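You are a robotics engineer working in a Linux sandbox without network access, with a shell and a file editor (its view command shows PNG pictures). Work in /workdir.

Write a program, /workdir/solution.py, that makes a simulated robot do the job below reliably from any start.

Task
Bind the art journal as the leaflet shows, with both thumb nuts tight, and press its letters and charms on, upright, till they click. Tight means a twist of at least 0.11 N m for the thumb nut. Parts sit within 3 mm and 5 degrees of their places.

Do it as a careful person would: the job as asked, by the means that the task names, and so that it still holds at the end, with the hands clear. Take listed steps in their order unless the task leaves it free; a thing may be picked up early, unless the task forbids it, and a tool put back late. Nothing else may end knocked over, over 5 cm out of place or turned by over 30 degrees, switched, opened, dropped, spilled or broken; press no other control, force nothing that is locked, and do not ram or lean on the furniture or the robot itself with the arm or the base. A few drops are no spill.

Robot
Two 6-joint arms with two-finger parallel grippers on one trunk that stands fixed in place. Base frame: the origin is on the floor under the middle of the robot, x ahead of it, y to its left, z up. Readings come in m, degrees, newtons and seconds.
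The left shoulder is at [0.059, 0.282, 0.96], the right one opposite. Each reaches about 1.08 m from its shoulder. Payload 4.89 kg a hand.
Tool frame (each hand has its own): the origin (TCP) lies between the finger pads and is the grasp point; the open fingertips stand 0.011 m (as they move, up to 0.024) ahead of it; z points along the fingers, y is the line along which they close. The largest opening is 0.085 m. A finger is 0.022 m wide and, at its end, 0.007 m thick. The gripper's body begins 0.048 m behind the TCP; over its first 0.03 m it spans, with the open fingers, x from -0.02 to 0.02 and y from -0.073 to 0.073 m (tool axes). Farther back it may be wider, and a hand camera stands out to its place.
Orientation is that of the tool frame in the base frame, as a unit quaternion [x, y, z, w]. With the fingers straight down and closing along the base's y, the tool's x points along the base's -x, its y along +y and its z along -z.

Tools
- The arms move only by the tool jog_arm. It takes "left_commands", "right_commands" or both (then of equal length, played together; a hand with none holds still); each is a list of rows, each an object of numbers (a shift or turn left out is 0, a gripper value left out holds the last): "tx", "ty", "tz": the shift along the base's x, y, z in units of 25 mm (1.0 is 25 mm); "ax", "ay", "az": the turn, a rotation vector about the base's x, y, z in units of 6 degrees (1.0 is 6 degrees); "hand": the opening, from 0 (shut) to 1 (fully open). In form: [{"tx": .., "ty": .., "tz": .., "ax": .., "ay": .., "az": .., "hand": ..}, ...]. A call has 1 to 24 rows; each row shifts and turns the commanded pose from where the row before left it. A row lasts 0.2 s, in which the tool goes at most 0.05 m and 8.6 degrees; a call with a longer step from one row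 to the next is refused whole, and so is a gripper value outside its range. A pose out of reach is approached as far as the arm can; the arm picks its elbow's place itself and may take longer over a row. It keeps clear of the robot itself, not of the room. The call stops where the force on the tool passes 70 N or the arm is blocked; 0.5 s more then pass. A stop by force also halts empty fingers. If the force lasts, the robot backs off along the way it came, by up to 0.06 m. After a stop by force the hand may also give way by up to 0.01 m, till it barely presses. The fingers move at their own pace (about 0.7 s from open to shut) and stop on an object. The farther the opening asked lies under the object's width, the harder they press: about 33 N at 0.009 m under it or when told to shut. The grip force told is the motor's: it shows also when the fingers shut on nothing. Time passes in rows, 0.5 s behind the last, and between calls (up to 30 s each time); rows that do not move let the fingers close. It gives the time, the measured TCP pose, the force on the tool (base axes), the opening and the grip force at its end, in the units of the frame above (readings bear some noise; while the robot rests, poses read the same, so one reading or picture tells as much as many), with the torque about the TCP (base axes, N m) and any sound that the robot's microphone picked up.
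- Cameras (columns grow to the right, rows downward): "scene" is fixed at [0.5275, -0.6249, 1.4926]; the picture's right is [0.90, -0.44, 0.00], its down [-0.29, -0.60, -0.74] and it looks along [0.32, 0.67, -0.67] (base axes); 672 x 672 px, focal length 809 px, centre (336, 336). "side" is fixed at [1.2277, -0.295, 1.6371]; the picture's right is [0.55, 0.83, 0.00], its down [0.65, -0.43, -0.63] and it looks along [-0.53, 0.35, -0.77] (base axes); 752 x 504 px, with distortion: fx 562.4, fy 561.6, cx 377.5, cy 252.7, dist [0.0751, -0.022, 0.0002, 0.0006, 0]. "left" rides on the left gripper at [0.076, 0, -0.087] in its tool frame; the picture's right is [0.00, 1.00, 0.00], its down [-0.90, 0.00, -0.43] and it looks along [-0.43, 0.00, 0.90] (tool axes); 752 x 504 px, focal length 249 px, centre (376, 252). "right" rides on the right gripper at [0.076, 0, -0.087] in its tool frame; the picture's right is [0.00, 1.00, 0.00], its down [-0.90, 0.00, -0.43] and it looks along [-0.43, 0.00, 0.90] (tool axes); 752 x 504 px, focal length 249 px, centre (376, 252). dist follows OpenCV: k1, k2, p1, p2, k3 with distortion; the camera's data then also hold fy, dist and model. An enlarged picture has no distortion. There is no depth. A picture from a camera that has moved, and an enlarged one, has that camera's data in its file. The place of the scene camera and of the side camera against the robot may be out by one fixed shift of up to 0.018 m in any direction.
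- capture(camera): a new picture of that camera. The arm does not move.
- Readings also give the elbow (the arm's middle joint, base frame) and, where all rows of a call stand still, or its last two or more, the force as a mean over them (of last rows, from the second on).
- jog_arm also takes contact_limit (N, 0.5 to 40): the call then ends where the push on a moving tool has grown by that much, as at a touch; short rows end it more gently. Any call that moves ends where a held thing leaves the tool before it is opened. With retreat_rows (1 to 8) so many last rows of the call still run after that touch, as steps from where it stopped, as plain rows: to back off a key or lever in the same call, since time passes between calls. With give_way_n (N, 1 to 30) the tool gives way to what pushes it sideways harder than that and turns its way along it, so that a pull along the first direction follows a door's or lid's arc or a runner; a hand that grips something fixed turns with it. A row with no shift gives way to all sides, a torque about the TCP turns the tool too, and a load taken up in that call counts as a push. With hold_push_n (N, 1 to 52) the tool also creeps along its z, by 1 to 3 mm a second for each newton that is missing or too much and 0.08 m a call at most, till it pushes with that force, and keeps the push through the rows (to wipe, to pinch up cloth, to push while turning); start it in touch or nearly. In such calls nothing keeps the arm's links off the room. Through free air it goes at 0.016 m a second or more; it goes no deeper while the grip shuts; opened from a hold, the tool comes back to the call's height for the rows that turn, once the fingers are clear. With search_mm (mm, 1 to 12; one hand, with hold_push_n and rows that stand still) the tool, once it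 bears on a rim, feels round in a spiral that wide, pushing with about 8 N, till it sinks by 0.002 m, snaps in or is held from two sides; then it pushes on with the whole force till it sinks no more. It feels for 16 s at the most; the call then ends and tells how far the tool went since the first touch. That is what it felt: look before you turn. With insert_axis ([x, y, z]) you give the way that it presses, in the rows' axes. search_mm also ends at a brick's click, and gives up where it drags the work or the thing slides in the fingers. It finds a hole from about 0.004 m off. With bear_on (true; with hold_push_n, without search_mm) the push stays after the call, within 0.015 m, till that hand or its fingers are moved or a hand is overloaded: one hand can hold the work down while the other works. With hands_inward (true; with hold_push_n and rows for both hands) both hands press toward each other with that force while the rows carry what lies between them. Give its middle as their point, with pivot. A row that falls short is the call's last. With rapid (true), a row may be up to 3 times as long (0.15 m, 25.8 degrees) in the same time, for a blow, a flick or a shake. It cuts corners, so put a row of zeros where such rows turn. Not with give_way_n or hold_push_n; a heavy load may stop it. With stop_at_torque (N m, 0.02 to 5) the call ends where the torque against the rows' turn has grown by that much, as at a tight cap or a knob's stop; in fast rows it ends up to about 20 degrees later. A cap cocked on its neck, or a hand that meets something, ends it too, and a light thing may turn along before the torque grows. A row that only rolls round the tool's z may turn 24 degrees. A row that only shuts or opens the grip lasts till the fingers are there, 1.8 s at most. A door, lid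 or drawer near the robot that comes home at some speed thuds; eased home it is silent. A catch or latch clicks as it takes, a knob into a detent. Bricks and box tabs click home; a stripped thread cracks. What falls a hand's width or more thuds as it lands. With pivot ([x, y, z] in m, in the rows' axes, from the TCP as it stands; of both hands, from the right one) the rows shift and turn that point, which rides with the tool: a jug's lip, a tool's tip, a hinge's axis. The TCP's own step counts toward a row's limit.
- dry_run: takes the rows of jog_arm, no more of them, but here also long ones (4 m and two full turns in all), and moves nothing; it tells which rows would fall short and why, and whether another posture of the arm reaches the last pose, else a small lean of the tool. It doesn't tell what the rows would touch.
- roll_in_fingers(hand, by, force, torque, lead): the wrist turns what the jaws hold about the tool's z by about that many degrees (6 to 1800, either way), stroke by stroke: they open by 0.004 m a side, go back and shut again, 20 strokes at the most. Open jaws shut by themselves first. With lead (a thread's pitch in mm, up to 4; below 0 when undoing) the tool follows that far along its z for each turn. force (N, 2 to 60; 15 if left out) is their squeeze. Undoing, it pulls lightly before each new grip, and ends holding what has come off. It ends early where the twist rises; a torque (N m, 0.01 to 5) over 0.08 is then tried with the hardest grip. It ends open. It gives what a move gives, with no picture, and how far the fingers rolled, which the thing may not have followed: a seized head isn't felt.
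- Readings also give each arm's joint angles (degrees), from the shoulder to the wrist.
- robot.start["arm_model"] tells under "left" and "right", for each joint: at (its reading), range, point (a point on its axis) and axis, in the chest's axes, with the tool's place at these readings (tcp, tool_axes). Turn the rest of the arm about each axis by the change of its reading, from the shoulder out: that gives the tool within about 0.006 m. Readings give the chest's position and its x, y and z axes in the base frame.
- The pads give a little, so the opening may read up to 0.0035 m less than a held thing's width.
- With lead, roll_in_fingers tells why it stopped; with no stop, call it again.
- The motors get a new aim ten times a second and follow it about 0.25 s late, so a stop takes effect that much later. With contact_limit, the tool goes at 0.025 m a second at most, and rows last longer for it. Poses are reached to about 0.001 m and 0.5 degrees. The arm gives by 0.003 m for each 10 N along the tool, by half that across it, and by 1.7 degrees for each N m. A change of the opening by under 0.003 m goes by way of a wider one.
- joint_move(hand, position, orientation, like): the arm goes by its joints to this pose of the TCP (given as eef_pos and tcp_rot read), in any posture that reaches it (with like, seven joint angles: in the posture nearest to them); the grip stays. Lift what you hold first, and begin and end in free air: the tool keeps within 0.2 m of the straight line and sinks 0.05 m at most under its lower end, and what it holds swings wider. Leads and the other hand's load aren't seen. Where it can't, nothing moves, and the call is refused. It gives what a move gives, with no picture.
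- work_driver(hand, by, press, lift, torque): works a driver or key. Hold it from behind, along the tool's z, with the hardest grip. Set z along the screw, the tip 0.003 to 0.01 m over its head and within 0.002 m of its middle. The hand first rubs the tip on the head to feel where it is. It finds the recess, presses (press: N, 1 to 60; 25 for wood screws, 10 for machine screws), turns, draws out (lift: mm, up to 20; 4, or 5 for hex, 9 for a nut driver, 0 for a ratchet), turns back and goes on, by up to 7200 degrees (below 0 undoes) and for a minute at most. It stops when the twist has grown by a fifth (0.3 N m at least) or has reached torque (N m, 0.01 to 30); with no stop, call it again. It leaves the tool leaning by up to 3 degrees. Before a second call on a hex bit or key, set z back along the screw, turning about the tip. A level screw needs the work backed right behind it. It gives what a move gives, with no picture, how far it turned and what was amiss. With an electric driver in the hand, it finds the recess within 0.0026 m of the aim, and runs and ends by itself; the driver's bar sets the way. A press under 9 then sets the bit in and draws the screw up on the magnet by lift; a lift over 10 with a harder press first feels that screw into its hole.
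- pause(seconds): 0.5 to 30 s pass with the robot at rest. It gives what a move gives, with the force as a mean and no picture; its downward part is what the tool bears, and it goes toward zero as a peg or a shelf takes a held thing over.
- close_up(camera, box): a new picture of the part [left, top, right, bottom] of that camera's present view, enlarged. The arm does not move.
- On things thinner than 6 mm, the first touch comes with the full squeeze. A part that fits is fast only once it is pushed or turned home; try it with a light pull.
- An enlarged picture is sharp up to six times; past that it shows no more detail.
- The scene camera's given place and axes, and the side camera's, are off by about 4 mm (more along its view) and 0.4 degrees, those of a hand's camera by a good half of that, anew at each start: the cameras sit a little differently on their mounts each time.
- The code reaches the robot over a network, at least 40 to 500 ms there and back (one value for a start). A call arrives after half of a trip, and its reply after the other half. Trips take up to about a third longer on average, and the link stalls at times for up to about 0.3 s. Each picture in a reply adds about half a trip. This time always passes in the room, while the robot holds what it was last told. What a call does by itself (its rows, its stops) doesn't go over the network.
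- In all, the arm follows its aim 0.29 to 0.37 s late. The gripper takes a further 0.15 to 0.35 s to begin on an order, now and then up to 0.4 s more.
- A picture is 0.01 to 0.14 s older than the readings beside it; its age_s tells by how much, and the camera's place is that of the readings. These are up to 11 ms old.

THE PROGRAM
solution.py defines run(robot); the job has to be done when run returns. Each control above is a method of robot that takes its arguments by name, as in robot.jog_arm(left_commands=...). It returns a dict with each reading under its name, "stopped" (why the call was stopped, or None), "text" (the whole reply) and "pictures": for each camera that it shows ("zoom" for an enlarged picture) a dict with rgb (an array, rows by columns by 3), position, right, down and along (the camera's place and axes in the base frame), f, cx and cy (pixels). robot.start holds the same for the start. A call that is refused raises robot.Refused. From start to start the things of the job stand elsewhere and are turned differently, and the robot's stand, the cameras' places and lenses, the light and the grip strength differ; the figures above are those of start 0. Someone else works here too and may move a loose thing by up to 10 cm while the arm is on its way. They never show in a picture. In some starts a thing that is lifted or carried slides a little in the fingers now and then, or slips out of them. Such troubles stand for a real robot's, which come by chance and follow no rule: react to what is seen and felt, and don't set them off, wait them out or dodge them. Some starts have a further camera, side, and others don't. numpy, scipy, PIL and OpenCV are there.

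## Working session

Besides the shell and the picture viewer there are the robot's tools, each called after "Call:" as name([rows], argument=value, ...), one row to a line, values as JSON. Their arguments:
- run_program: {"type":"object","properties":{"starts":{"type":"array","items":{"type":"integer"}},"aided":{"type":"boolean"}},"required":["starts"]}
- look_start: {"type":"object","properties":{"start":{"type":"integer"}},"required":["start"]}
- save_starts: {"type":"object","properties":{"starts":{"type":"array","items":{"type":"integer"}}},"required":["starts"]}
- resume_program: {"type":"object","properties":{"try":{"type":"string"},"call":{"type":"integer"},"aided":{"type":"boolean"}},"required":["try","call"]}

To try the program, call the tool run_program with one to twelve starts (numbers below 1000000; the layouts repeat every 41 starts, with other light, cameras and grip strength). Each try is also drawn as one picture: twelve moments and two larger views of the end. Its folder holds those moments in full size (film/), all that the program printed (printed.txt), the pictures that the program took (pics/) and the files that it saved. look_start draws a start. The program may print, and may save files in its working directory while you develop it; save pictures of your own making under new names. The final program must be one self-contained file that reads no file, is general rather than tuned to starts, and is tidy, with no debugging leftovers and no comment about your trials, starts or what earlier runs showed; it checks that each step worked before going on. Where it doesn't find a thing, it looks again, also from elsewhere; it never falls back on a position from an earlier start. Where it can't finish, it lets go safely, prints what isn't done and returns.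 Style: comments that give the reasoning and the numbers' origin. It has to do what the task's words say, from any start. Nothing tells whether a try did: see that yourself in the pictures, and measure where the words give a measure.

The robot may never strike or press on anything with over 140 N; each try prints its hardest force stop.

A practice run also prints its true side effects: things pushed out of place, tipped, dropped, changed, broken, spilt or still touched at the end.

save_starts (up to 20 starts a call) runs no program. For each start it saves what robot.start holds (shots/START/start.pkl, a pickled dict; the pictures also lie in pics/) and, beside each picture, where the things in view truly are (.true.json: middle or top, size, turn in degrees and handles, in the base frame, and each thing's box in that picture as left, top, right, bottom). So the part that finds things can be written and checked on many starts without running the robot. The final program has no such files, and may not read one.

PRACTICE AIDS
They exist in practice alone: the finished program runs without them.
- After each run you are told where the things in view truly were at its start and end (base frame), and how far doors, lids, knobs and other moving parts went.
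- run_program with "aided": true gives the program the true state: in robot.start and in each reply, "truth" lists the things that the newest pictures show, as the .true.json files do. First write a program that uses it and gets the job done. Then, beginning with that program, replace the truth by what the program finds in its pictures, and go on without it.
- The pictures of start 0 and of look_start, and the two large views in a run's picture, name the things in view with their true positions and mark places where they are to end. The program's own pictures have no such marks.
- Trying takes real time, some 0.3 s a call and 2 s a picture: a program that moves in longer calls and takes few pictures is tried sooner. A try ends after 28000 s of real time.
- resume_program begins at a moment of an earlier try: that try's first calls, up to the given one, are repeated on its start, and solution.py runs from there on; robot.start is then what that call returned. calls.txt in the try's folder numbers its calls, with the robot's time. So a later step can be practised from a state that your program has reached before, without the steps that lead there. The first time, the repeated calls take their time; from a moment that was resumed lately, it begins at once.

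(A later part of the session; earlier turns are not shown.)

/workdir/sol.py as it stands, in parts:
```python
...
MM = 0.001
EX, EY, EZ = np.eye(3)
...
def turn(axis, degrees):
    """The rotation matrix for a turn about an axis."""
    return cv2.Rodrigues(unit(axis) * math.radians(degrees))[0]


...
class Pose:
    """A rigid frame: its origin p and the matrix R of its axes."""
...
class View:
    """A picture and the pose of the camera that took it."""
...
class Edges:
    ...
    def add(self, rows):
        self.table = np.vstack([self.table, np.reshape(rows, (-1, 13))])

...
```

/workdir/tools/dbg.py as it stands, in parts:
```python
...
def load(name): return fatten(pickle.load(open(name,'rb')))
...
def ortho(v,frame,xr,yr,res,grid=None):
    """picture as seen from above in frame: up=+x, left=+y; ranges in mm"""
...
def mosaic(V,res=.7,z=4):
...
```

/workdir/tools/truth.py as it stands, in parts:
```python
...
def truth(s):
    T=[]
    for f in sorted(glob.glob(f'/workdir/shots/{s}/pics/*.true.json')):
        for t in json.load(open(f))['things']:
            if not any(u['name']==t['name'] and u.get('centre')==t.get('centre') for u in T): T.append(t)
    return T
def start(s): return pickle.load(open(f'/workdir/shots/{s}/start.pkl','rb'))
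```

```bash
cd /workdir; cat src/50_motion.py exp/old_pages.py exp/stack.py exp/nut.py exp/survey.py; cat tools/dbg.py tools/ev.py tools/show.py tools/build.py tools/ed.py tools/truth.py
```

```text
# ======================================================================
# Getting about
# ======================================================================

def path_between(arm, a, b, spacing=0.012):
    """The poses that Arm.move passes from a to b."""
    (lean0, yaw0), (lean1, yaw1) = arm.unwound(a), arm.unwound(b)
    swing = math.hypot(math.radians(yaw1 - yaw0), np.linalg.norm(lean1 - lean0))
    count = math.ceil((np.linalg.norm(b.p - a.p) + 0.1 * swing) / spacing) + 1
    return [Pose(a.p + part * (b.p - a.p),
                 cv2.Rodrigues(lean0 + part * (lean1 - lean0))[0] @ hand_axes(yaw0 + part * (yaw1 - yaw0)))
            for part in np.linspace(0, 1, count + 1)]


def route(arm, bench, goal, spheres, without=None):
    """Waypoints to the goal: straight if that is clear, else over the top."""
    start, solids = arm.pose, bench.solids(without)
    ends = clearance(spheres, [start, goal], solids)
    wanted = min(0.015, ends.min() - 0.5 * MM)
    best = (-np.inf, None)
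    for height in (None, 0.11, 0.14, 0.17, 0.21, 0.26):
        for back in (0, 0.03, 0.08) if height else (0,):
            ways = [[goal]]
            if height:
                over = [pose.shifted(EZ * max(0, bench.frame.p[2] + height - pose.p[2]) - back * bench.frame.R[:, 0])
                        for pose in (start, goal)]
                ways = [[over[0], goal], [over[1], goal], over + [goal]]
            for way in ways:
                poses = [p for a, b in zip([start] + way, way) for p in path_between(arm, a, b)]
                if min(arm.slack(pose) for pose in poses[2:] + [goal]) < 0.002:
                    continue
                # The margin grows with the distance from either end.
                away = np.min([[np.linalg.norm(p.p - end.p) for p in poses] for end in (start, goal)], axis=0)
                spare = (clearance(spheres, poses, solids) - np.minimum(0.015, wanted + 0.15 * away)).min()
                if spare >= 0:
                    return way
                best = max(best, (spare, way), key=lambda choice: choice[0])
    if best[0] + wanted < -1 * MM:
        raise Trouble(f"the {arm.name} arm finds no clear way")
    return best[1]


def travel(arm, bench, goal, opening=None, load=None, without=None, rest=1):
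    """Goes to the pose by a clear way; load is what the hand holds, as
    spheres in the tool frame."""
    openings = {round(o / MM) for o in (arm.opening, opening) if o is not None}
    spheres = np.vstack([hand_spheres(o) for o in openings] + ([] if load is None else [load]))
    return arm.move(*route(arm, bench, goal, spheres, without), opening=opening, rest=rest)


def park(arm, bench):
    travel(arm, bench, Pose([0.48, 0.45 * arm.side, bench.frame.p[2] + 0.27], DOWN), rest=0)


def vantage(arm, bench, points, eye, yaws=range(-120, 121, 15)):
    """A tool pose from which the camera, at the eye or as near to it as the
    arm can get, sees the points past the open fingers."""
    solids, spheres = bench.solids(), hand_spheres(85)
    _, yaw_now = arm.unwound(arm.pose)
    home = unit((arm.shoulder - eye) * (1, 1, 0))
    options = []
    for retreat, yaw, pitch in itertools.product(np.arange(0, 0.26, 0.025), yaws, range(-25, 51, 5)):
        axes = hand_axes(yaw, pitch)
        tool = Pose(eye + home * retreat - axes @ CAMERA.p, axes)
        x, y, z = (tool @ CAMERA).local(points).T
        # The picture reaches 45 degrees up and 56 aside; the fingers come in
        # 7 degrees under its middle.
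        up, aside = np.degrees(np.arctan2(-y, z)), np.degrees(np.arctan2(np.abs(x), z))
        excess = max(0, up.max() - 43) + max(0, -7 - up.min()) + max(0, aside.max() - 53)
        options.append((5 * excess + 500 * retreat + 0.2 * abs(yaw - yaw_now) + 0.4 * abs(yaw)
                        + 0.4 * abs(pitch - 5) + 0.5 * aside.max(), tool))
    for _, tool in sorted(options, key=lambda option: option[0]):
        if arm.slack(tool) > 0.012 and clearance(spheres, [tool], solids)[0] > 0.02:
            return tool
    raise Trouble(f"the {arm.name} camera has no place to look from")


def view_from(arm, bench, points, eye, **options):
    """Takes a picture of the points from near the eye."""
    travel(arm, bench, vantage(arm, bench, points, eye, **options), opening=FULL_OPENING)
    return arm.look(points)


def find_bench(crew):
    """Finds the jig, calibrates the left camera there and measures the jig.
    Gives the bench and the pictures of it."""
    arm, other = crew.left, crew.right
    height = max(other.pose.p[2], 1.1)
    other.move(Pose([0.48, -0.45, height], DOWN))
    for x, y, pitch in ((0.6, 0.08, 25), (0.6, 0.25, 30), (0.6, -0.05, 30), (0.7, 0.1, 15), (0.48, 0.1, 25)):
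        arm.move(Pose([x, y, 1.13], hand_axes(0, pitch)), opening=FULL_OPENING, rest=1)
        frame = spot_jig(arm.look(ball(arm.pose([0.03, 0, 0.3]), 0.19)))
        if frame is None:
            continue
        bench = Bench(frame)
        views = calibration_views(arm, bench)
        if calibrate(views):
            fit = fit_jig(frame, views)
            if fit.support > 0.4:
                return Bench(fit.pose), views
    raise Trouble("the jig was not found")


def calibration_views(arm, bench):
    """Pictures of the leaflet's print and the jig. The turns between them
    show the mount's sideways error, the tilts its error along the view."""
    target, views = bench.at(70, 0, 45), []
    for yaw, pitch, distance in ((0, 10, 0.32), (-65, 5, 0.3), (-30, 45, 0.3), (-10, 20, 0.24), (45, 15, 0.3), (-15, -10, 0.3)):
        for extra in range(0, 40, 4):
            axes = hand_axes(yaw * arm.side, pitch + extra)
            eye = target - distance * axes @ unit([-0.45, 0, 0.89]) - extra * 1.5 * MM * bench.frame.R[:, 0]
            tool = Pose(eye - axes @ CAMERA.p, axes)
            if arm.slack(tool) > 0.015 and clearance(hand_spheres(85), [tool], bench.solids())[0] > 0.025:
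                travel(arm, bench, tool, opening=FULL_OPENING)
                views.append(arm.look(ball(target, 0.48 * distance)))
                break
    return views
# ======================================================================
# Pages and the front cover
# ======================================================================
# A sheet's frame lies in the middle of its face, with the bench's axes once
# it is bound. In the rack it stands on its spine and faces the jig.

def holed(edges, points, z=0.0, face=EZ):
    for point in points:
        edges.rim(ellipse(6.5, 6.5, 16) + point, z, face)
    return edges


class Sheet:
    def __init__(self, name, colour, thickness, edges, overlap, gripped):
        self.name, self.colour, self.thickness = name, colour, thickness
        self.edges = holed(edges.prism(rectangle(*PAGE_SIZE), -thickness, 0, 3, creases=False), POSTS)
        # How far the fingers reach onto it, and how thick it is there.
        self.overlap, self.gripped = overlap, gripped
        self.slot = None

    def spheres(self, in_tool):
        grid = [(x, y, 0) for x in np.linspace(-70, 70, 15) for y in np.linspace(-49, 49, 11)]
        return np.c_[in_tool(np.array(grid) * MM), np.full(len(grid), 6 * MM)]


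def page(name, colour):
    # The fingers reach well onto the 4 mm picture panel that each page bears.
    return Sheet(f"{name} page", colour, 2, Edges().prism(rectangle(124, 78) + (0, -7), 0, 4, 4, creases=False), 27, 6)


def front_cover():
    # Its black outline hardly shows, but its white paper does. The fingers
    # stay short of the letters' studs.
    return Sheet("front cover", (60, 58, 66), 4, Edges().rim(rectangle(142, 82) + (0, -9), 0, spacing=3), 16, 4)


def slot_pose(bench, slot):
    return Pose(bench.at(0, SLOTS[slot] - 0.7, 54), bench.frame.R @ turn(EX, -91))


def take_sheet(crew, bench, sheet):
    """The right hand grips the sheet by its near edge and lifts it out of the
    rack. Gives the sheet's pose in the tool frame."""
    arm = crew.right
    pose = slot_pose(bench, sheet.slot)
    # The hand comes in nearly level, high enough for its body to clear the
    # table's edge.
    axes = bench.frame.R @ hand_axes(0, 74)
    tip = pose(np.array([sheet.overlap - 75, -24, sheet.gripped / 2 - sheet.thickness]) * MM)
    grasp = Pose(tip - axes[:, 2] * fingertip(sheet.gripped * MM), axes)
    travel(arm, bench, grasp.shifted(-0.045 * axes[:, 2]), opening=0.022, rest=2)
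    if not arm.move(grasp, limit=6, step=0.01):
        raise Trouble("blocked")
    arm.grip(0)
    in_tool = arm.pose.inverse() @ pose
    bench.filled_slots.discard(sheet.slot)
    arm.move(arm.pose.shifted(0.03 * EZ), step=0.015)
    return in_tool


def align(arm, in_tool, target, about):
    """Brings the held thing to the target. The arm's aim turns in half
    degrees, so a second, straight move centres the point that matters."""
    arm.move(target @ in_tool.inverse(), step=0.02, rest=2)
    miss = target(about) - (arm.pose @ in_tool)(about)
    if np.abs(miss[:2]).max() > 0.55 * MM:
        arm.move(arm.pose.shifted(miss), rest=2)


def thread_sheet(crew, bench, sheet, in_tool, V):
    arm = crew.right
    spine = np.array([0, POSTS[0][1], 0]) * MM

    def level(height):
        return Pose(bench.at(0, 0, height), bench.frame.R)

    hover = level(POST_TIP + sheet.thickness + 8) @ in_tool.inverse()
    lifted = arm.pose.shifted(0.11 * EZ)
    turned = Pose([*hover.p[:2], lifted.p[2] - 0.03], hover.R)
    arm.move(lifted, rest=1); state(arm, 'lifted')
    arm.move(turned, hover, rest=2)
    state(arm, 'hover')
    expected = arm.pose @ in_tool
    view = view_from(crew.left, bench, expected(np.c_[rectangle(175, 130), np.zeros(4)] * MM), bench.at(5, 35, 310))
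    state(crew.left, 'look'); V.append((view, expected, arm.pose, arm.opening))
    fit = fit_edges(sheet.edges, expected, [view], (6, 4, 2.5, 1.5, 1, 0.7), (5, 5, 1, 1, 1, 4),
                    lambda view, points: behind_hand(view, points, arm.pose, arm.opening))
    log('fit', fit.pose.offset_from(expected) * ([1000] * 3 + [57.3] * 3), fit.support, fit.errors * 1000)
    in_tool = arm.pose.inverse() @ fit.pose
    align(arm, in_tool, level(POST_TIP + sheet.thickness + 4), spine)
    log('aligned', [bench.place_of((arm.pose @ in_tool)(np.r_[p, 0] * MM)) for p in POSTS])
    drops = np.arange(10, 60) * MM
    gaps = clearance(hand_spheres(14), [arm.pose.shifted(-drop * EZ) for drop in drops], bench.solids())
    drop = drops[max(0, np.argmax(np.r_[gaps, 0] < 3 * MM) - 1)]
    ok = arm.move(arm.pose.shifted(-drop * EZ), step=0.005, limit=5)
    state(arm, f'down {drop} {ok}')
    arm.grip(0.014)
    arm.move(arm.pose.shifted(-0.045 * arm.pose.R[:, 2]), step=0.012)
    state(arm, 'out')
    bench.stack_top += sheet.thickness
    V.append((crew.left.look(level(50)(np.c_[rectangle(175, 130), np.zeros(4)] * MM)), level(bench.stack_top)))
import sol,time,dbg
sol.log,sol.state=log,state
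def strip_edges(t):
    return holed(Edges().prism(rectangle(150,18),-t/2,t/2,3,creases=t>5),[(-40,0),(40,0)],t/2)
def lay(c,bench,pose,t,V):
    L=c.left; E=strip_edges(t)
    v=view_from(L,bench,pose(np.c_[rectangle(180,60),np.zeros(4)]*MM),pose.p+[-.04,0,.2])
    f=fit_edges(E,pose,[v],(3,2,1,.7),(5,5,.5,.5,.5,3)); pose=f.pose; log('strip',bench.place_of(pose.p),pose.yaw,f.support)
    G=Pose([0,0,-t/2*MM+fingertip(.018)+(-1.5*MM if 0 else .8*MM)],DOWN)
    g=pose@G
    travel(L,bench,g.shifted(EZ*.04),opening=.03,rest=2)
    log(L.move(g,limit=4,step=.01)); L.grip(0); state(L,'gripped')
    in_tool=L.pose.inverse()@pose
    L.move(L.pose.shifted(EZ*.11))
    lev=lambda h: Pose(bench.at(0,44,h),bench.frame.R)
    L.move(lev(POST_TIP+30)@in_tool.inverse(),lev(POST_TIP+t/2+6)@in_tool.inverse(),rest=2)
    ex=L.pose@in_tool
    v=L.look(ex(np.c_[rectangle(170,50),np.zeros(4)]*MM)); V.append((v,ex))
    f=fit_edges(E,ex,[v],(3,2,1,.7),(5,1,2,2,3,1)); log('in hand',f.pose.offset_from(ex)*([1000]*3+[57.3]*3),f.support,f.count)
    in_tool=L.pose.inverse()@f.pose
    align(L,in_tool,lev(POST_TIP+t/2+3),np.zeros(3))
    log('aligned', [bench.place_of((L.pose @ in_tool)(np.r_[p,0, 0] * MM)) for p in (-40,40)])
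    ok=L.move(L.pose.shifted(-EZ*(POST_TIP+6-bench.stack_top)*MM),step=.005,limit=6)
    state(L,'down'); log('bottom',bench.place_of((L.pose@in_tool).p)[2]-t/2,'tip',bench.place_of(L.pose([0,0,fingertip(L.opening)]))[2],'stack',bench.stack_top)
    L.grip(.028); L.move(L.pose.shifted(EZ*.07)); bench.stack_top+=t
def run(robot):
    c=Crew(robot); L,R=c.left,c.right; V=[]
    bench,cal=find_bench(c); save('/workdir/bench4.pkl',(bench.frame,L.mount))
    try:
        sheets=[page('pink',0),page('yellow',0),page('green',0),page('blue',0),page('purple',0),front_cover()]
        for k,(s,slot) in enumerate(zip(sheets,(2,4,0,5,3,1))):
            s.slot=slot; log('-----',s.name)
            travel(L,bench,Pose(bench.at(-40,230,220),DOWN),rest=0)
            it=take_sheet(c,bench,s); state(R,'taken')
            thread_sheet(c,bench,s,it,V)
            travel(R,bench,Pose(bench.at(-140,-270,150),hand_axes(0,74)),rest=0)
            if k<5: lay(c,bench,Pose(bench.at(-84+42*k,325,10),turn(EZ,90 if 0 else -90)),4,V)
            else: lay(c,bench,Pose(bench.at(0,106,11.5)),7,V)
    finally: save('V.pkl',V)
import sol,time,dbg,truth
def run(robot):
    st=truth.start(4)
    for k in ('arm_model','chest position'): robot.start.setdefault(k,st[k])
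    c=Crew(robot); L,R=c.left,c.right; V=[]
    bench=Bench(Pose([.708,.06,.789])); bench.stack_top=75; bench.filled_slots=set()
    cal=calibration_views(L,bench); log(calibrate(L,cal))
    cov=front_cover()
    vs=[view_from(L,bench,ball(bench.at(0,0,68),.09),bench.at(*e)) for e in ((-20,60,290),(-120,-60,260))]
    f=fit_edges(cov.edges,Pose(bench.at(0,0,67)),vs,(4,3,2,1,.7),(5,5,5,2,2,3)); C=f.pose; log('cover',bench.place_of(C.p),C.yaw,C.tilt,f.support)
    def txt(r): log('   TEXT',r['text'][:330].replace('\n',' '), {k:v for k,v in r.items() if not k.startswith(('left','right','chest','time','text','stopped','pictures'))})
    # nut
    NE=holed(Edges().prism(ellipse(19,19,32),-6,6,2,creases=False),[(0,0)],6)
    P=Pose([.771,.222,.795]); vs=[view_from(L,bench,ball(P.p,.04),P.p+o) for o in ([-.03,.06,.17],[-.09,-.05,.16])]; V.append(vs)
    f=fit_edges(NE,P,vs,(2,1,.7,.5),(3,3,1,1,1,.01)); P=f.pose; log('nut',P.p*1000,f.support)
    g=Pose([*P.p[:2],.789+.002+fingertip(.019)],DOWN)
    travel(L,bench,g.shifted(EZ*.04),opening=.03,rest=2); L.move(g,limit=4,step=.01); L.grip(0); state(L,'nut gripped')
    it=L.pose.inverse()@P
    L.move(L.pose.shifted(EZ*.11)); lev=lambda h: Pose(bench.at(-40,44,h))
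    L.move(lev(115)@it.inverse(),lev(96)@it.inverse(),rest=2)
    ex=L.pose@it; v=L.look(ball(ex.p,.03)); V.append((v,ex))
    f=fit_edges(NE,ex,[v],(3,2,1,.7),(3,2,1,1,3,.01)); log('in hand',f.pose.offset_from(ex)*([1000]*3+[57.3]*3),f.support)
    it=L.pose.inverse()@f.pose; it=Pose(it.p,DOWN)
    align(L,it,lev(93),np.zeros(3))
    L.move(L.pose.shifted(-EZ*.016),step=.003,limit=4); state(L,'touch'); log('bottom',bench.place_of((L.pose@it).p)-[0,0,6])
    for k in range(2):
        r=c.note(robot.jog_arm(left_commands=[{'az':-3}]*7,hold_push_n=3,stop_at_torque=.15)) if k==0 else None
        if r: state(L,'turned'); txt(r); log(L.unwound(L.pose))
    for k in range(4):
        r=c.note(robot.roll_in_fingers(hand='left',by=720,force=20,torque=.15,lead=1.0)); state(L,'roll'); txt(r); log(L.unwound(L.pose))
        V.append(L.look(ball(bench.at(-40,44,80),.03)))
    L.move(L.pose.shifted(EZ*.06))
    V.append([view_from(L,bench,ball(bench.at(-40,44,80),.04),bench.at(*e)) for e in ((-150,44,200),)])
    # tile
    TE=Edges().prism(rectangle(22,20),-5,5,1.5)
    P=Pose([.635,-.037,.794],turn(EZ,10)); vs=[view_from(L,bench,ball(P.p,.04),P.p+o) for o in ([-.01,.0,.19],[-.09,-.06,.16])]; V.append(vs)
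    f=fit_edges(TE,P,vs,(2,1,.7,.5),(3,3,1,1,1,5)); P=f.pose; log('tile',P.p*1000,P.yaw,f.support)
    g=Pose([*P.p[:2],.789+.002+fingertip(.022)],hand_axes(P.yaw-90))
    travel(L,bench,g.shifted(EZ*.04),opening=.032,rest=2); L.move(g,limit=4,step=.01); L.grip(0); state(L,'tile gripped')
    it=L.pose.inverse()@P
    L.move(L.pose.shifted(EZ*.1)); lev=lambda h: C@Pose(np.array([-50,-34,h+5])*MM)
    L.move(lev(35)@it.inverse(),lev(10)@it.inverse(),rest=2)
    ex=L.pose@it; v=L.look(ball(ex.p,.04)); V.append((v,ex))
    f=fit_edges(TE,ex,[v],(3,2,1,.7),(2,3,1,3,1,1)); log('in hand',f.pose.offset_from(ex)*([1000]*3+[57.3]*3),f.support)
    it=L.pose.inverse()@f.pose
    align(L,it,lev(7),np.zeros(3))
    L.move(L.pose.shifted(-EZ*.012),step=.003,limit=3); state(L,'touch'); log('bottom',C.local((L.pose@it).p)*1000-[0,0,5]); txt(c.readings)
    for F in (5,10,16,25):
        r=c.note(robot.jog_arm(left_commands=[{}]*5,hold_push_n=F)); state(L,'push %d'%F); txt(r); log('bottom',C.local((L.pose@it).p)*1000-[0,0,5])
    L.grip(.032); L.move(L.pose.shifted(EZ*.06))
    V.append([view_from(L,bench,ball(bench.at(-40,0,75),.06),bench.at(*e)) for e in ((-170,-30,200),)])
    save('V.pkl',V)
import sol,time
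def run(robot):
    t0=time.time()
    c=Crew(robot); L,R=c.left,c.right; V={'spot':[]}
    g=[t for t in robot.start['truth'] if t['name'].startswith('green')][0]
    K=np.array([g['centre'][0],g['centre'][1]+.157,.789])
    real=sol.spot_jig
    def spy(v):
        V['spot'].append(v); f=real(v)
        log('spot',None if f is None else ((f.p-K)*1000,f.yaw),spy.score if hasattr(spy,'score') else '')
        return Pose(K) if f is None or np.linalg.norm(f.p-K)>.04 else f
    sol.spot_jig=spy
    bench,V['cal']=find_bench(c)
    log('bench',(bench.frame.p-K)*1000,bench.frame.yaw,len(V['cal']),L.mount.offset_from(CAMERA)*1000,c.readings['time_s'])
    V['frame']=bench.frame; V['K']=K; V['survey']=[]; V['close']=[]
    for x,y in ((-20,-100),(-120,20),(0,130),(-120,240),(0,350),(-120,460)):
        pts=np.array([bench.at(a,y+b,0) for a in (-145,140) for b in (-130,130)])
        V['survey'].append(view_from(L,bench,pts,bench.at(x,y,290),yaws=[-30,-15,0,15,30]))
    # close pairs of some small things, placed by the truth
    small=[t for t in robot.start['truth'] if t['name'] in ('thumb nut','letter tile')]
    small=list({tuple(t['centre']):t for t in small}.values())
    for t in small[::2]:
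        p=np.array(t['centre'])
        V['close'].append((t,[view_from(L,bench,ball(p,.045),p+np.array(o)) for o in ([-.03,.06,.17],[-.09,-.05,.16])]))
    z=robot.close_up(camera='left',box=[276,100,476,300])['pictures']['zoom']; log(z['rgb'].shape)
    park(L,bench)
    V['rcal']=calibration_views(R,bench)
    log('right',len(V['rcal']),calibrate(R,V['rcal']),R.mount.offset_from(CAMERA)*1000)
    f=fit_jig(bench.frame,V['rcal']); log('jig by right',(f.pose.p-K)*1000,f.pose.yaw,f.support)
    pts=np.array([bench.at(a,b,z) for a in (-80,80) for b in (-400,-140) for z in (20,110)])
    V['rack']=[view_from(R,bench,pts,bench.at(-200,y,280),yaws=[-30,-15,0,15,30]) for y in (-190,-340)]
    log('real',time.time()-t0,c.readings['time_s'],time.process_time())
    save('V.pkl',V)
import pickle,numpy as np,cv2,time,os
np.set_printoptions(suppress=True,linewidth=200,precision=2)
def log(*a):
    with open('log.txt','a') as f: print(*a,file=f)
def state(arm,tag=''):
    r=arm.crew.readings
    log(tag,'t',r['time_s'],'p',arm.pose.p*1000,'F',arm.reading('contact_force'),'T',arm.reading('wrist_torque'),'w',arm.opening,arm.reading('gripper_force'),(r['stopped'] or '')[:90],{k:v for k,v in r.items() if not k.startswith(('left','right','chest','time','text','stopped','pictures','truth'))})
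def save(name,o): pickle.dump(o,open(name,'wb'))
def load(name): return fatten(pickle.load(open(name,'rb')))
def fatten(o):
    if isinstance(o,dict): [fatten(v) for v in o.values()]
    elif isinstance(o,(list,tuple)): [fatten(v) for v in o]
    elif hasattr(o,'rgb'):
        o.smooth=cv2.GaussianBlur(o.rgb,(0,0),.7)
        if not hasattr(o,'hands'): o.hands=[(o.tool,o.opening)]
    return o
def ortho(v,frame,xr,yr,res,grid=None):
    """picture as seen from above in frame: up=+x, left=+y; ranges in mm"""
    from sol import sample
    xs=np.arange(xr[1],xr[0],-res)-res/2; ys=np.arange(yr[1],yr[0],-res)-res/2
    P=np.stack([*np.meshgrid(xs,ys,indexing='ij'),np.zeros((len(xs),len(ys)))],-1)*1e-3
    px=v.project(frame(P)); im=sample(v.rgb,px)[...,::-1].copy(); im[~v.holds(px)]=0
    if grid:
        o=im.copy()
        for x in range(int(np.ceil(xr[0]/grid)*grid),int(xr[1]),grid):
            r=int((xr[1]-x)/res); cv2.line(o,(0,r),(im.shape[1],r),(255,0,255),1)
        for y in range(int(np.ceil(yr[0]/grid)*grid),int(yr[1]),grid):
            c=int((yr[1]-y)/res); cv2.line(o,(c,0),(c,im.shape[0]),(255,0,255),1)
        im=cv2.addWeighted(im,.7,o,.3,0)
        for x in range(int(np.ceil(xr[0]/grid)*grid),int(xr[1]),grid): cv2.putText(im,str(x),(0,int((xr[1]-x)/res)+4),0,.4,(0,0,255),1)
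        for y in range(int(np.ceil(yr[0]/grid)*grid),int(yr[1]),grid): cv2.putText(im,str(y),(int((yr[1]-y)/res)-10,12),0,.4,(0,0,255),1)
    return im
def tri(pairs,O=(0,0,0)):
    from sol import meeting_point
    p,m=meeting_point(np.array([v.pose.p for v,_ in pairs]),np.array([v.rays(px) for v,px in pairs]))
    return ((p-O)*1000).round(1).tolist(),round(m*1000,2)
def draw(v,edges,pose,im=None,col=(0,255,0),k=1):
    if im is None: im=cv2.resize(v.rgb[...,::-1],None,fx=k,fy=k,interpolation=cv2.INTER_CUBIC)
    p,_=edges.facing(pose.local(v.pose.p))
    for u in (v.project(pose(p))+.5)*k-.5:
        if abs(u).max()<5000: cv2.circle(im,tuple((u*16).astype(int).tolist()),12,col,-1,cv2.LINE_AA,4)
    return im
def slim(o):
    if isinstance(o,dict): return {k:slim(v) for k,v in o.items()}
    if isinstance(o,(list,tuple)): return type(o)(slim(v) for v in o)
    if hasattr(o,'rgb'):
        import copy
        o=copy.copy(o); o.who=getattr(o.arm,'name',None) if hasattr(o,'arm') else None; o.__dict__={k:v for k,v in o.__dict__.items() if k in ('rgb','f','centre','stated','pose','tool','opening','hands','who')}
    return o
def save(name,o): pickle.dump(slim(o),open(name,'wb'))
def fit_shape(make,params,pose,views,reaches=(2,1.2,.8,.6),hidden=None,leeway=None):
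    """dev: fits pose and shape parameters together; make(params)->Edges with constant point count"""
    from sol import fit_edges,in_sight,edge_evidence,MM
    params=np.array(params,float)
    for reach in reaches:
      for it in range(2):
        E0=make(params); A=[];b=[];w=[]
        dT=[(make(params+np.eye(len(params))[k]*.01).table[:,:3]-E0.table[:,:3])/.01 for k in range(len(params))]
        for v in views:
            eye=pose.local(v.pose.p); sight=eye-E0.table[:,:3]; sight/=np.linalg.norm(sight,axis=1)[:,None]
            a,c=((sight*E0.table[:,k:k+3]).sum(1) for k in (6,9))
            m=((a>0)!=(c>0))|((np.minimum(a,c)>.2)&(E0.table[:,12]>0))
            P=pose(E0.table[:,:3]); m&=in_sight(v,P)
            if hidden: m&=~hidden(v,P)
            if m.sum()<5: continue
            px,n,sc,off,pl=edge_evidence(v,P[m],E0.table[m,3:6]@pose.R.T,reach*MM)
            way=np.c_[n,-((px-v.centre)/v.f*n).sum(1)]@v.pose.R.T@pose.R
            A.append(np.c_[way,np.cross(E0.table[m,:3],way),np.array([(d[m]*way).sum(1) for d in dT]).T]); b.append(off); w.append(pl)
        A,b,w=map(np.concatenate,(A,b,w)); x=np.zeros(A.shape[1])
        pri=np.r_[[1e-6]*3,[1e-8]*3,[1e-9]*len(params)]
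        if leeway is not None: pri[:6]=1e-7/np.r_[np.array(leeway[:3])*MM,np.radians(leeway[3:])]**2
        for wd in (.7,.4,.25):
            W=w/(1+((b-A@x)/(wd*reach*MM))**2)**2
            x=np.linalg.solve(A.T@(A*W[:,None])+np.diag(pri),A.T@(W*b))
        pose=pose.nudged(x[:6]); params=params+x[6:]
    return pose,params,float(np.mean(w*(abs(b)<.4*MM)))
def mosaic(V,res=.7,z=4):
    from sol import Pose
    out=None; best=None
    for v in V['survey']:
        fr=V['frame'].shifted([0,0,z*1e-3]); im=ortho(v,fr,(-145,150),(-165,560),res)
        y=np.arange(560,-165,-res)[:im.shape[1]]; d=np.abs(y-fr.local(v.pose.p)[1]*1000)[None,:]+np.where(im.max(2)==0,1e4,0)
        if out is None: out,best=im,d
        else: out[d<best]=im[d<best]; best=np.minimum(best,d)
    return out
import sys,time; sys.path[:0]=['/workdir','/workdir/tools']
from sol import *; from dbg import *; from truth import *
import sol
from show import crops,sheet
ims=[]
def spots_of(b):
    g=np.stack(np.meshgrid(np.arange(-125,170,5),np.arange(-150,540,5),np.arange(-6,24,6),indexing='ij'),-1).reshape(-1,3)
    P=b.frame(g*MM); d=np.min([s.distance(P) for s in b.ground()+b.fixtures()],0)
    return P[(d>1*MM)&(d<.022)]
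KINDS=[LETTER_D,LETTER_A,HEART,BAR,STRIP,BEAR,BOOKS,NUT]
out={}; col={}; import os; COL=os.environ.get('COL')
for s in map(int,sys.argv[1:]):
    V=load(f'/workdir/runs/{"014" if s<12 else "013"}_start{s}/V.pkl'); b=Bench(V['frame']); t0=t1=time.time()
    solids=b.solids(); scans=[Scan(v,solids) for v in V['survey']]; sp=spots_of(b); T=truth(s); search.tries=[]
    o=f'{s} scan {time.time()-t0:.1f}'; parts=[]; errs=[]
    for k in KINDS:
        t0=time.time(); f=search(k,scans,sp,solids,k.count); parts+=f
        if len(f)<k.count: o+=f' MISSING {k.name}'
        for p in search.tries:
            if p.kind is k:
                if (p in f and p.support<.62) or (p not in f and len(f)<k.count and p is max([q for q in search.tries if q.kind is k and q not in f],key=lambda q:q.rank)):
                    c=crops(V['survey'],k,p.pose); cv2.putText(c[0],f'{s} {k.name[:8]} {p in f}',(3,15),0,.5,(0,0,255),1); ims+=c
                e=min([(np.linalg.norm(p.pose.p-t['centre'])*1000,t.get('tilt',0),tuple((p.pose.p-t['centre'])*1000)) for t in T if t['name'][:6]==k.name[:6]] or [(99,0,0)])
                if p in f and e[0]<5: errs.append(e[2])
                if p in f and p.support>.62 and ((e[0]<2.5 and abs(p.pose.tilt-e[1])<6) or (e[0]>30 and p.pose.tilt<45 and k not in (STRIP,BAR,NUT))): continue
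                if p not in f and len(f)==k.count: continue
                o+=f"\n   [{k.name} {'' if p in f else 'X '}m{p.merit:.2f} s{p.support:.2f} e{e[0]:.1f} t{p.pose.tilt:.0f}/{e[1]}]"
    print(o,'\n   err',np.mean(errs,0),np.std(errs,0),'frame',(b.frame.p-V['K'])*1000 if 'K' in V else '',f'{time.time()-t1:.1f}s'); out[s]=parts
    for p in parts:
        if p.support>.65:
            for sc in showing([Scan(v,solids) for v in V['survey'] if v.holds(v.project(p.pose.p))],p.pose.p,3) if COL else []:
                k=p.kind; P=p.pose(k.probes); f=(k.normals@unit(p.pose.local(sc.view.pose.p))>.35); v,u,sh=sc.locate(sc.view.pose.local(P).T)
                i=sc.shades[v,u]; rgb=((np.c_[i//48//48,i//48%48,i%48]+.5)/48)**2*300
                for j,c in enumerate(k.palette):
                    for top in (0,1):
                        m=f&sh&(k.inks==j)&((k.normals[:,2]>.5)==top)
                        if m.sum()>1: col.setdefault((k.name,c,top),[]).append(np.median(rgb[m],0))
save('/tmp/found.pkl',{s:[(p.kind.name,p.pose) for p in ps] for s,ps in out.items()})
np.set_printoptions(precision=0)
for k,v in sorted(col.items()):
    v=np.array(v); L=np.log(v+12); h=np.c_[L[:,0]-L[:,1],L[:,2]-L[:,1],L[:,1]]
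    print(k,len(v),np.median(v,0),'sd',(h.std(0)*100))
if ims: sheet(ims[:36])
import sys; sys.path[:0]=['/workdir','/workdir/tools']
from sol import *; from dbg import *; import sol
KINDS={k.name:k for k in vars(sol).values() if isinstance(k,Kind)}
def crops(views,kind,pose,n=3,size=260):
    o=[]
    vs=[v for v in views if in_sight(v,pose.p[None])[0]]
    for v in sorted(vs,key=lambda v:np.linalg.norm(v.pose.p-pose.p))[:n]:
        r=(kind.size.max()*.55+.012)*v.f/v.pose.local(pose.p)[2]; c=v.project(pose.p); k=size/2/r
        M=np.array([[k,0,size/2-k*c[0]],[0,k,size/2-k*c[1]]]); im=cv2.warpAffine(v.rgb[...,::-1],M,(size,size),flags=cv2.INTER_CUBIC)
        p,_=kind.edges.facing(pose.local(v.pose.p))
        for u in v.project(pose(p))*k+M[:,2]:
            if abs(u).max()<5000: cv2.circle(im,tuple((u*16).astype(int).tolist()),10,(0,255,0),-1,cv2.LINE_AA,4)
        o.append(im)
    return o+[np.zeros((size,size,3),np.uint8)]*(n-len(o))
def sheet(ims,cols=6,name='/workdir/view/a.png'):
    ims=ims+[np.zeros_like(ims[0])]*(-len(ims)%cols)
    cv2.imwrite(name,np.vstack([np.hstack(ims[i:i+cols]) for i in range(0,len(ims),cols)]))
import sys,glob
src=[open(f).read().rstrip('\n') for f in sorted(glob.glob('/workdir/src/*.py'))]
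text='\n\n\n'.join(src)+'\n'
open('/workdir/sol.py','w').write(text)
if len(sys.argv)>1:
    text="import sys; sys.path.insert(0,'/workdir'); sys.path.insert(0,'/workdir/tools')\nfrom sol import *\nfrom dbg import *\n"+open(sys.argv[1]).read()
open('/workdir/solution.py','w').write(text)
def edit(p,*pairs):
    p='/workdir/'+p; s=open(p).read()
    for a,b in pairs:
        if isinstance(a,tuple):
            i=s.index(a[0]); j=s.index(a[1],i) if a[1] else len(s); s=s[:i]+b+s[j:]
        else:
            assert a in s,(p,a); s=s.replace(a,b)
    open(p,'w').write(s)
import json,glob,pickle,numpy as np
def truth(s):
    T=[]
    for f in sorted(glob.glob(f'/workdir/shots/{s}/pics/*.true.json')):
        for t in json.load(open(f))['things']:
            if not any(u['name']==t['name'] and u.get('centre')==t.get('centre') for u in T): T.append(t)
    return T
def start(s): return pickle.load(open(f'/workdir/shots/{s}/start.pkl','rb'))
```

View /workdir/start0/pics/000_scene.png

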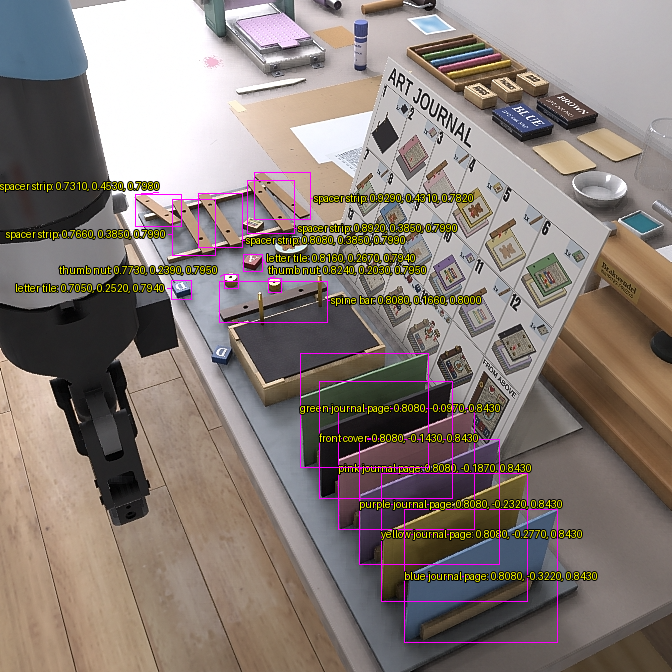

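```bash
cd /workdir; python3 tools/build.py; cat > /tmp/m.py <<'E'
import sys; sys.path[:0]=['/workdir','/workdir/tools']
from sol import *; from dbg import *
ims=[mosaic(load(f'/workdir/runs/014_start{s}/V.pkl'),.85) for s in (1,3,5,11)]
cv2.imwrite('/workdir/view/a.png',np.vstack([np.hstack(ims[:2]),np.hstack(ims[2:])]))
E
python3 /tmp/m.py; cat > /tmp/t.py <<'E'
import sys; sys.path[:0]=['/workdir','/workdir/tools']
from truth import *
for s in range(41):
    T=truth(s); g=[t for t in T if t['name'].startswith('green')][0]; K=np.array([g['centre'][0],g['centre'][1]+.157,.789])
    o=[]
    for t in T:
        if 'page' in t['name'] or 'cover' in t['name']: continue
        p=(np.array(t['centre'])-K)*1000
        if t['name'][:4]=='spac' and abs(p[1]-325)<3 and abs(p[2]-10)<1.5 and t.get('tilt',0)<3: continue
        if t['name'][:4]=='spin' and abs(p[1]-106)<3 and abs(p[0])<3: continue
        o.append(f"{t['name'].split()[-1][:3]}({p[0]:.0f},{p[1]:.0f},{p[2]:.0f}"+(f",y{t['yaw']:.0f}" if t['name'][:2]=='sp' else '')+(f",t{t['tilt']:.0f}" if t.get('tilt',0)>3 else '')+')')
    print(s,K[:2].round(2),' '.join(o))
E
python3 /tmp/t.py
```

```text
0 [0.81 0.06] str(-77,393,9,y-173,t12) str(121,371,-7,y-173) nut(-35,179,6) nut(16,143,6) til(-103,192,5) til(8,207,5)
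1 [0.76 0.01] str(67,257,11,y-178) str(-7,328,10,y-25) str(114,414,-2,y-107,t35) bar(-14,139,8,y75) nut(-95,-49,6) nut(90,-35,6) til(-20,165,5) til(3,281,5)
2 [0.76 0.11] str(-5,199,2,y-136) str(-7,315,10,y-160) str(118,382,-7,y0) nut(-23,-78,6) nut(4,438,-3) til(-111,96,2,t31) til(80,433,-4)
3 [ 0.76 -0.04] str(93,282,9,y-15,t5) str(1,419,4,y48,t11) str(-115,109,-7,y0) str(120,265,5,y-24,t10) bar(-46,-97,3,y-90) nut(-33,215,6) nut(90,87,6) til(-26,177,5) til(-77,-130,5)
4 [0.71 0.06] nut(-113,-54,2,t39) nut(63,162,6) til(-73,-97,5) til(27,-75,5)
5 [0.86 0.01] str(-67,237,8,y28,t5) str(111,330,-2,y180,t36) nut(-113,-27,1,t39) nut(91,47,6) til(-111,81,2,t42) til(40,154,5)
6 [0.76 0.06] str(-115,420,-7,y180) str(70,274,9,y-7,t6) str(128,324,-7,y9) str(50,363,8,y172,t5) nut(-77,143,6) nut(-102,52,6) til(-80,215,5) til(14,163,5)
7 [ 0.71 -0.04] str(-40,361,8,y171,t5) str(43,348,8,y-176,t4) nut(-33,215,6) nut(78,160,6) til(-77,150,5) til(-28,160,5)
8 [0.71 0.06] str(-35,176,2,y61) str(78,376,9,y-176,t6) nut(-119,259,-3) nut(69,143,6) til(-96,40,5) til(-56,215,5)
9 [0.81 0.06] str(-96,252,9,y4,t5) str(-27,379,10,y175,t6) str(93,235,8,y-103,t48) str(50,346,7,y5,t4) str(117,388,-7,y-173) bar(-45,99,10,y-70,t5) nut(-33,215,6) nut(73,-110,6) til(-83,418,1,t40) til(86,122,5)
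10 [ 0.71 -0.04] str(-68,349,8,y26,t4) str(23,343,7,y-31,t4) str(70,223,12,y-91) str(-25,175,8,y-86,t51) nut(-117,-20,-3) nut(-13,-87,6) til(121,316,-4) til(-28,160,5)
11 [0.76 0.11] str(50,373,9,y12,t6) str(120,316,-7,y2) bar(3,162,9,y168,t90) nut(-44,69,6) nut(79,170,6) til(-112,118,2,t32) til(-23,-96,5)
12 [0.76 0.06] str(-110,268,-1,y180,t42) str(54,215,8,y-105,t7) str(4,377,10,y169,t6) nut(-113,370,0,t90) nut(90,-75,6) til(-111,97,2,t28) til(-76,201,5)
13 [0.71 0.01] bar(-27,109,9,y-92,t4) nut(-71,-71,6) nut(120,378,-3) til(79,89,5) til(22,176,5)
14 [0.81 0.16] str(87,420,1,y-135,t7) bar(-43,142,3,y-118) nut(121,317,-3) nut(-93,365,6) til(-101,27,5) til(-108,118,4,t41)
15 [0.86 0.06] str(-46,226,2,y88) str(115,399,-2,y-168,t32) str(104,282,5,y-73,t19) str(21,176,7,y-78,t37) bar(-34,98,10,y86,t5) nut(-93,12,6) nut(-77,-117,6) til(-114,135,1,t32) til(80,162,5)
16 [ 0.76 -0.04] str(-125,394,-7,y175,t180) bar(-35,-97,3,y91) nut(-28,202,6) nut(5,73,6) til(-96,287,5) til(-73,-124,5)
17 [0.76 0.06] bar(-46,146,3,y-82) nut(-50,472,-3) nut(10,91,6) til(-80,215,5) til(3,205,5)
18 [0.91 0.01] str(-87,424,5,y-166,t9) str(-39,232,2,y-107) str(5,375,9,y-179,t6) str(126,298,-2,y169,t12) nut(-26,70,6) nut(-53,300,6) til(-116,225,1,t90) til(7,191,5)
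19 [0.86 0.01] str(-81,385,10,y-5) str(88,260,11,y1) str(-48,87,7,y100,t39) str(116,323,2,y16,t7) bar(17,-96,3,y-88) nut(-33,215,6) nut(-25,139,6) til(-109,129,3,t35) til(34,-123,5)
20 [0.71 0.11] str(107,396,2,y26,t12) str(-71,386,10,y18) str(-106,306,5,y10,t30) str(16,382,10,y177) str(113,276,5,y-89,t28) bar(-37,117,12,y-65) nut(-37,241,6) nut(-74,-94,6) til(-80,215,5) til(79,100,5)
21 [ 0.86 -0.04] str(-25,380,10,y43,t7) str(-80,153,2,y-175) str(55,428,-1,y-70,t10) str(-22,233,8,y-170,t4) bar(18,-99,3,y102) nut(50,72,6) nut(-23,106,6) til(117,292,-4) til(90,81,5)
22 [0.71 0.01] str(-74,271,10,y-1,t6) str(64,238,8,y0,t5) str(123,352,-3,y9,t30) bar(92,-45,3,y0) nut(-117,208,-3) nut(31,-123,6) til(-86,369,5) til(-28,160,5)
23 [0.86 0.06] str(-43,383,10,y156) str(-98,73,2,y1) str(62,415,5,y157,t10) str(-49,217,10,y83,t6) nut(39,140,6) nut(78,160,6) til(-80,215,5) til(41,-76,5)
24 [ 0.86 -0.04] str(71,214,12,y-17) str(101,419,-2,y79,t31) str(96,309,2,y-118) nut(-118,189,-3) nut(-121,85,0,t90) til(-80,215,5) til(-114,45,1,t33)
25 [0.86 0.01] str(-98,268,10,y165) str(57,376,9,y-11,t6) str(108,419,-1,y1,t53) bar(-32,119,3,y58) nut(-92,-3,6) nut(-120,-94,0,t90) til(-80,215,5) til(42,505,-4)
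26 [0.86 0.01] str(-95,369,9,y-178,t5) nut(-116,162,-3) nut(-2,142,6) til(-114,218,1,t26) til(19,226,5)
27 [0.81 0.01] str(-28,423,5,y-12,t9) str(116,269,6,y143,t13) str(36,261,10,y3,t6) bar(-25,78,3,y89) nut(-1,176,6) nut(-113,117,1,t41) til(-41,121,5) til(-69,171,5)
28 [0.86 0.11] str(44,288,8,y19,t5) str(105,414,2,y107,t18) str(122,297,-1,y-157,t10) nut(-33,215,6) nut(-50,317,6) til(-102,94,5) til(-113,156,2,t30)
29 [0.76 0.16] str(-11,419,4,y-40,t10) str(79,418,-3,y-90,t31) str(20,168,12,y-82) bar(-11,83,8,y96) nut(-9,-82,6) nut(118,330,-3) til(-80,215,5) til(-86,-106,5)
30 [0.76 0.06] str(97,420,-2,y68,t36) str(60,222,2,y87) bar(4,85,8,y-77,t4) nut(118,306,-3) nut(62,165,6) til(-80,215,5) til(-28,160,5)
31 [0.81 0.01] str(-26,135,2,y2) bar(48,154,9,y15,t4) nut(-95,-5,6) nut(-115,93,-3) til(-96,44,5) til(-92,136,5)
32 [0.76 0.06] str(-42,176,2,y-83) str(89,224,12,y-97) bar(-47,107,11,y111,t6) nut(-42,437,-3) nut(-91,-35,6) til(-17,210,5) til(12,156,5)
33 [0.76 0.16] str(39,193,11,y-167,t8) str(36,372,9,y-4,t5) bar(-41,-94,3,y-78) nut(54,76,6) nut(-115,66,-3) til(-95,2,5) til(70,-80,5)
34 [0.86 0.11] str(66,421,-7,y87) str(-83,360,8,y161,t5) str(83,249,9,y-3,t5) bar(26,74,3,y88) nut(-79,225,6) nut(-76,-88,6) til(-109,2,3,t34) til(-113,-80,1,t35)
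35 [0.71 0.11] str(-20,203,7,y83,t5) str(113,359,1,y-27,t10) str(76,406,7,y2,t11) nut(-112,132,0,t90) nut(-111,-16,0,t90) til(-60,-82,5) til(-1,-119,5)
36 [0.76 0.11] str(-3,415,-2,y90,t40) str(25,208,12,y-179) nut(-34,181,6) nut(78,160,6) til(-115,327,1,t27) til(-84,-102,5)
37 [0.76 0.16] str(101,241,8,y-62,t13) str(-19,383,10,y-5) str(-75,287,8,y-180,t5) nut(-49,-79,6) nut(-46,158,6) til(-100,-74,5) til(-6,-84,5)
38 [0.76 0.11] str(-83,404,7,y-20,t11) bar(16,160,3,y-1) nut(-75,130,6) nut(88,123,6) til(-108,-3,4,t36) til(-49,186,5)
39 [0.81 0.01] str(18,291,8,y0,t5) str(-50,370,9,y-178,t5) str(73,404,7,y-173,t11) str(118,265,-1,y-16,t13) bar(-1,174,3,y-90) nut(-47,98,6) nut(-101,300,6) til(-111,-8,2,t38) til(-18,-122,5)
40 [0.86 0.06] str(-87,254,9,y-161,t6) str(58,417,5,y-161,t10) str(112,299,-2,y-180,t35) bar(28,155,13,y14) nut(-21,-114,6) nut(-103,91,6) til(1,325,5) til(88,-115,5)
```

View /workdir/view/a.png

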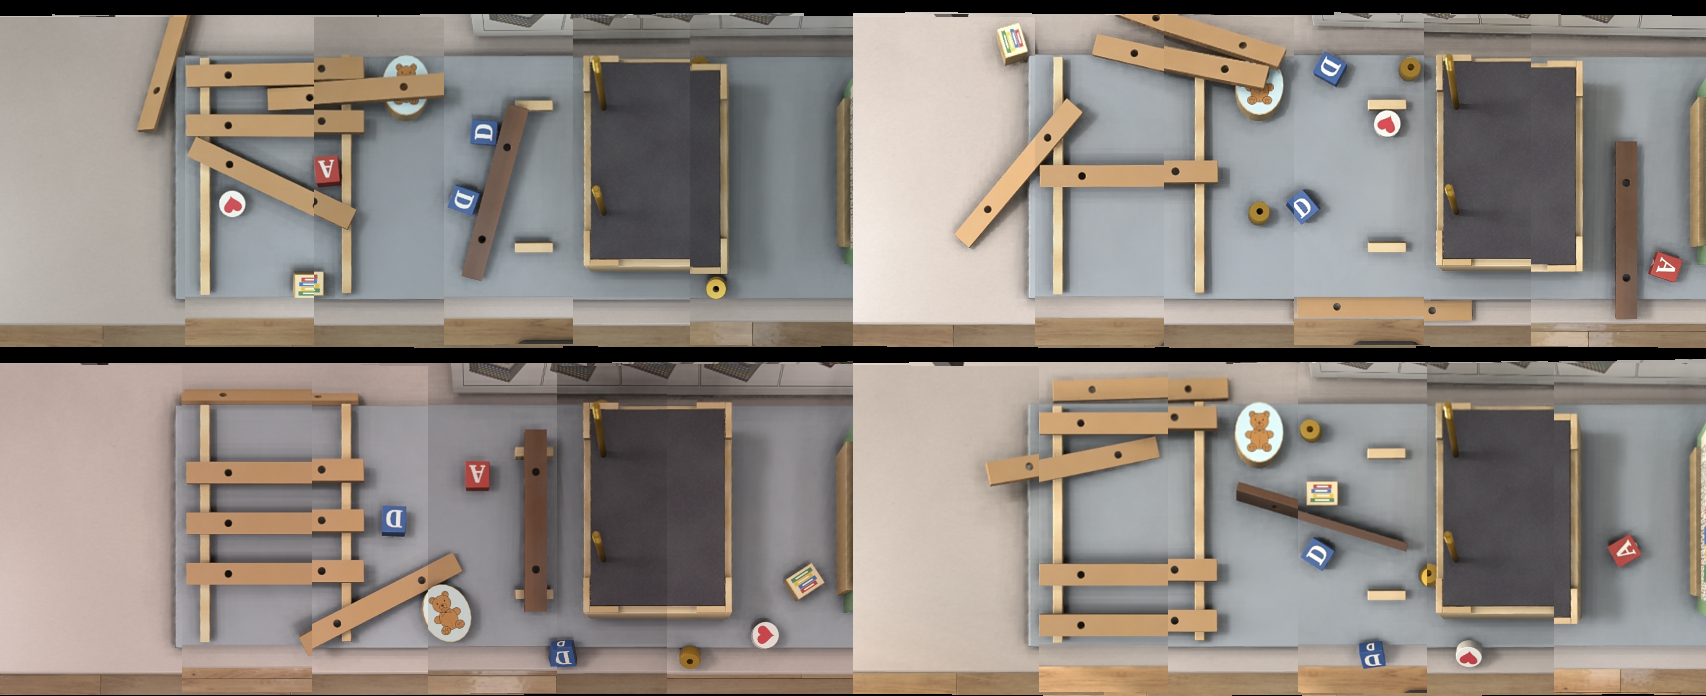

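```bash
cd /workdir; cat > /tmp/l.py <<'E'
import sys; sys.path[:0]=['/workdir','/workdir/tools']
from sol import *; from dbg import *; from truth import *
ims=[]; orders=set()
for s in range(41):
    T=truth(s); g=[t for t in T if t['name'].startswith('green')][0]; K=np.array([g['centre'][0],g['centre'][1]+.157,.789])
    orders.add(tuple(t['name'][:4] for t in sorted([t for t in T if 'page' in t['name'] or 'cover' in t['name']],key=lambda t:-t['centre'][1])))
    st=start(s); v=View(st['pictures']['scene'])
    lean=turn(EY,16); fr=Pose(K+np.array([114.5,-35,-9])*MM,lean@np.array([[0,0,-1],[0,1,0],[1,0,0.]]))
    im=ortho(v,fr,(0,300),(-215,215),1.6); cv2.putText(im,str(s),(2,14),0,.5,(0,0,255),1); ims.append(im)
print(orders)
ims.append(ims[0]*0)
cv2.imwrite('/workdir/view/a.png',np.vstack([np.hstack(ims[i:i+7]) for i in range(0,42,7)]))
E
python3 /tmp/l.py
```

```text
{('gree', 'fron', 'pink', 'purp', 'yell', 'blue')}
```

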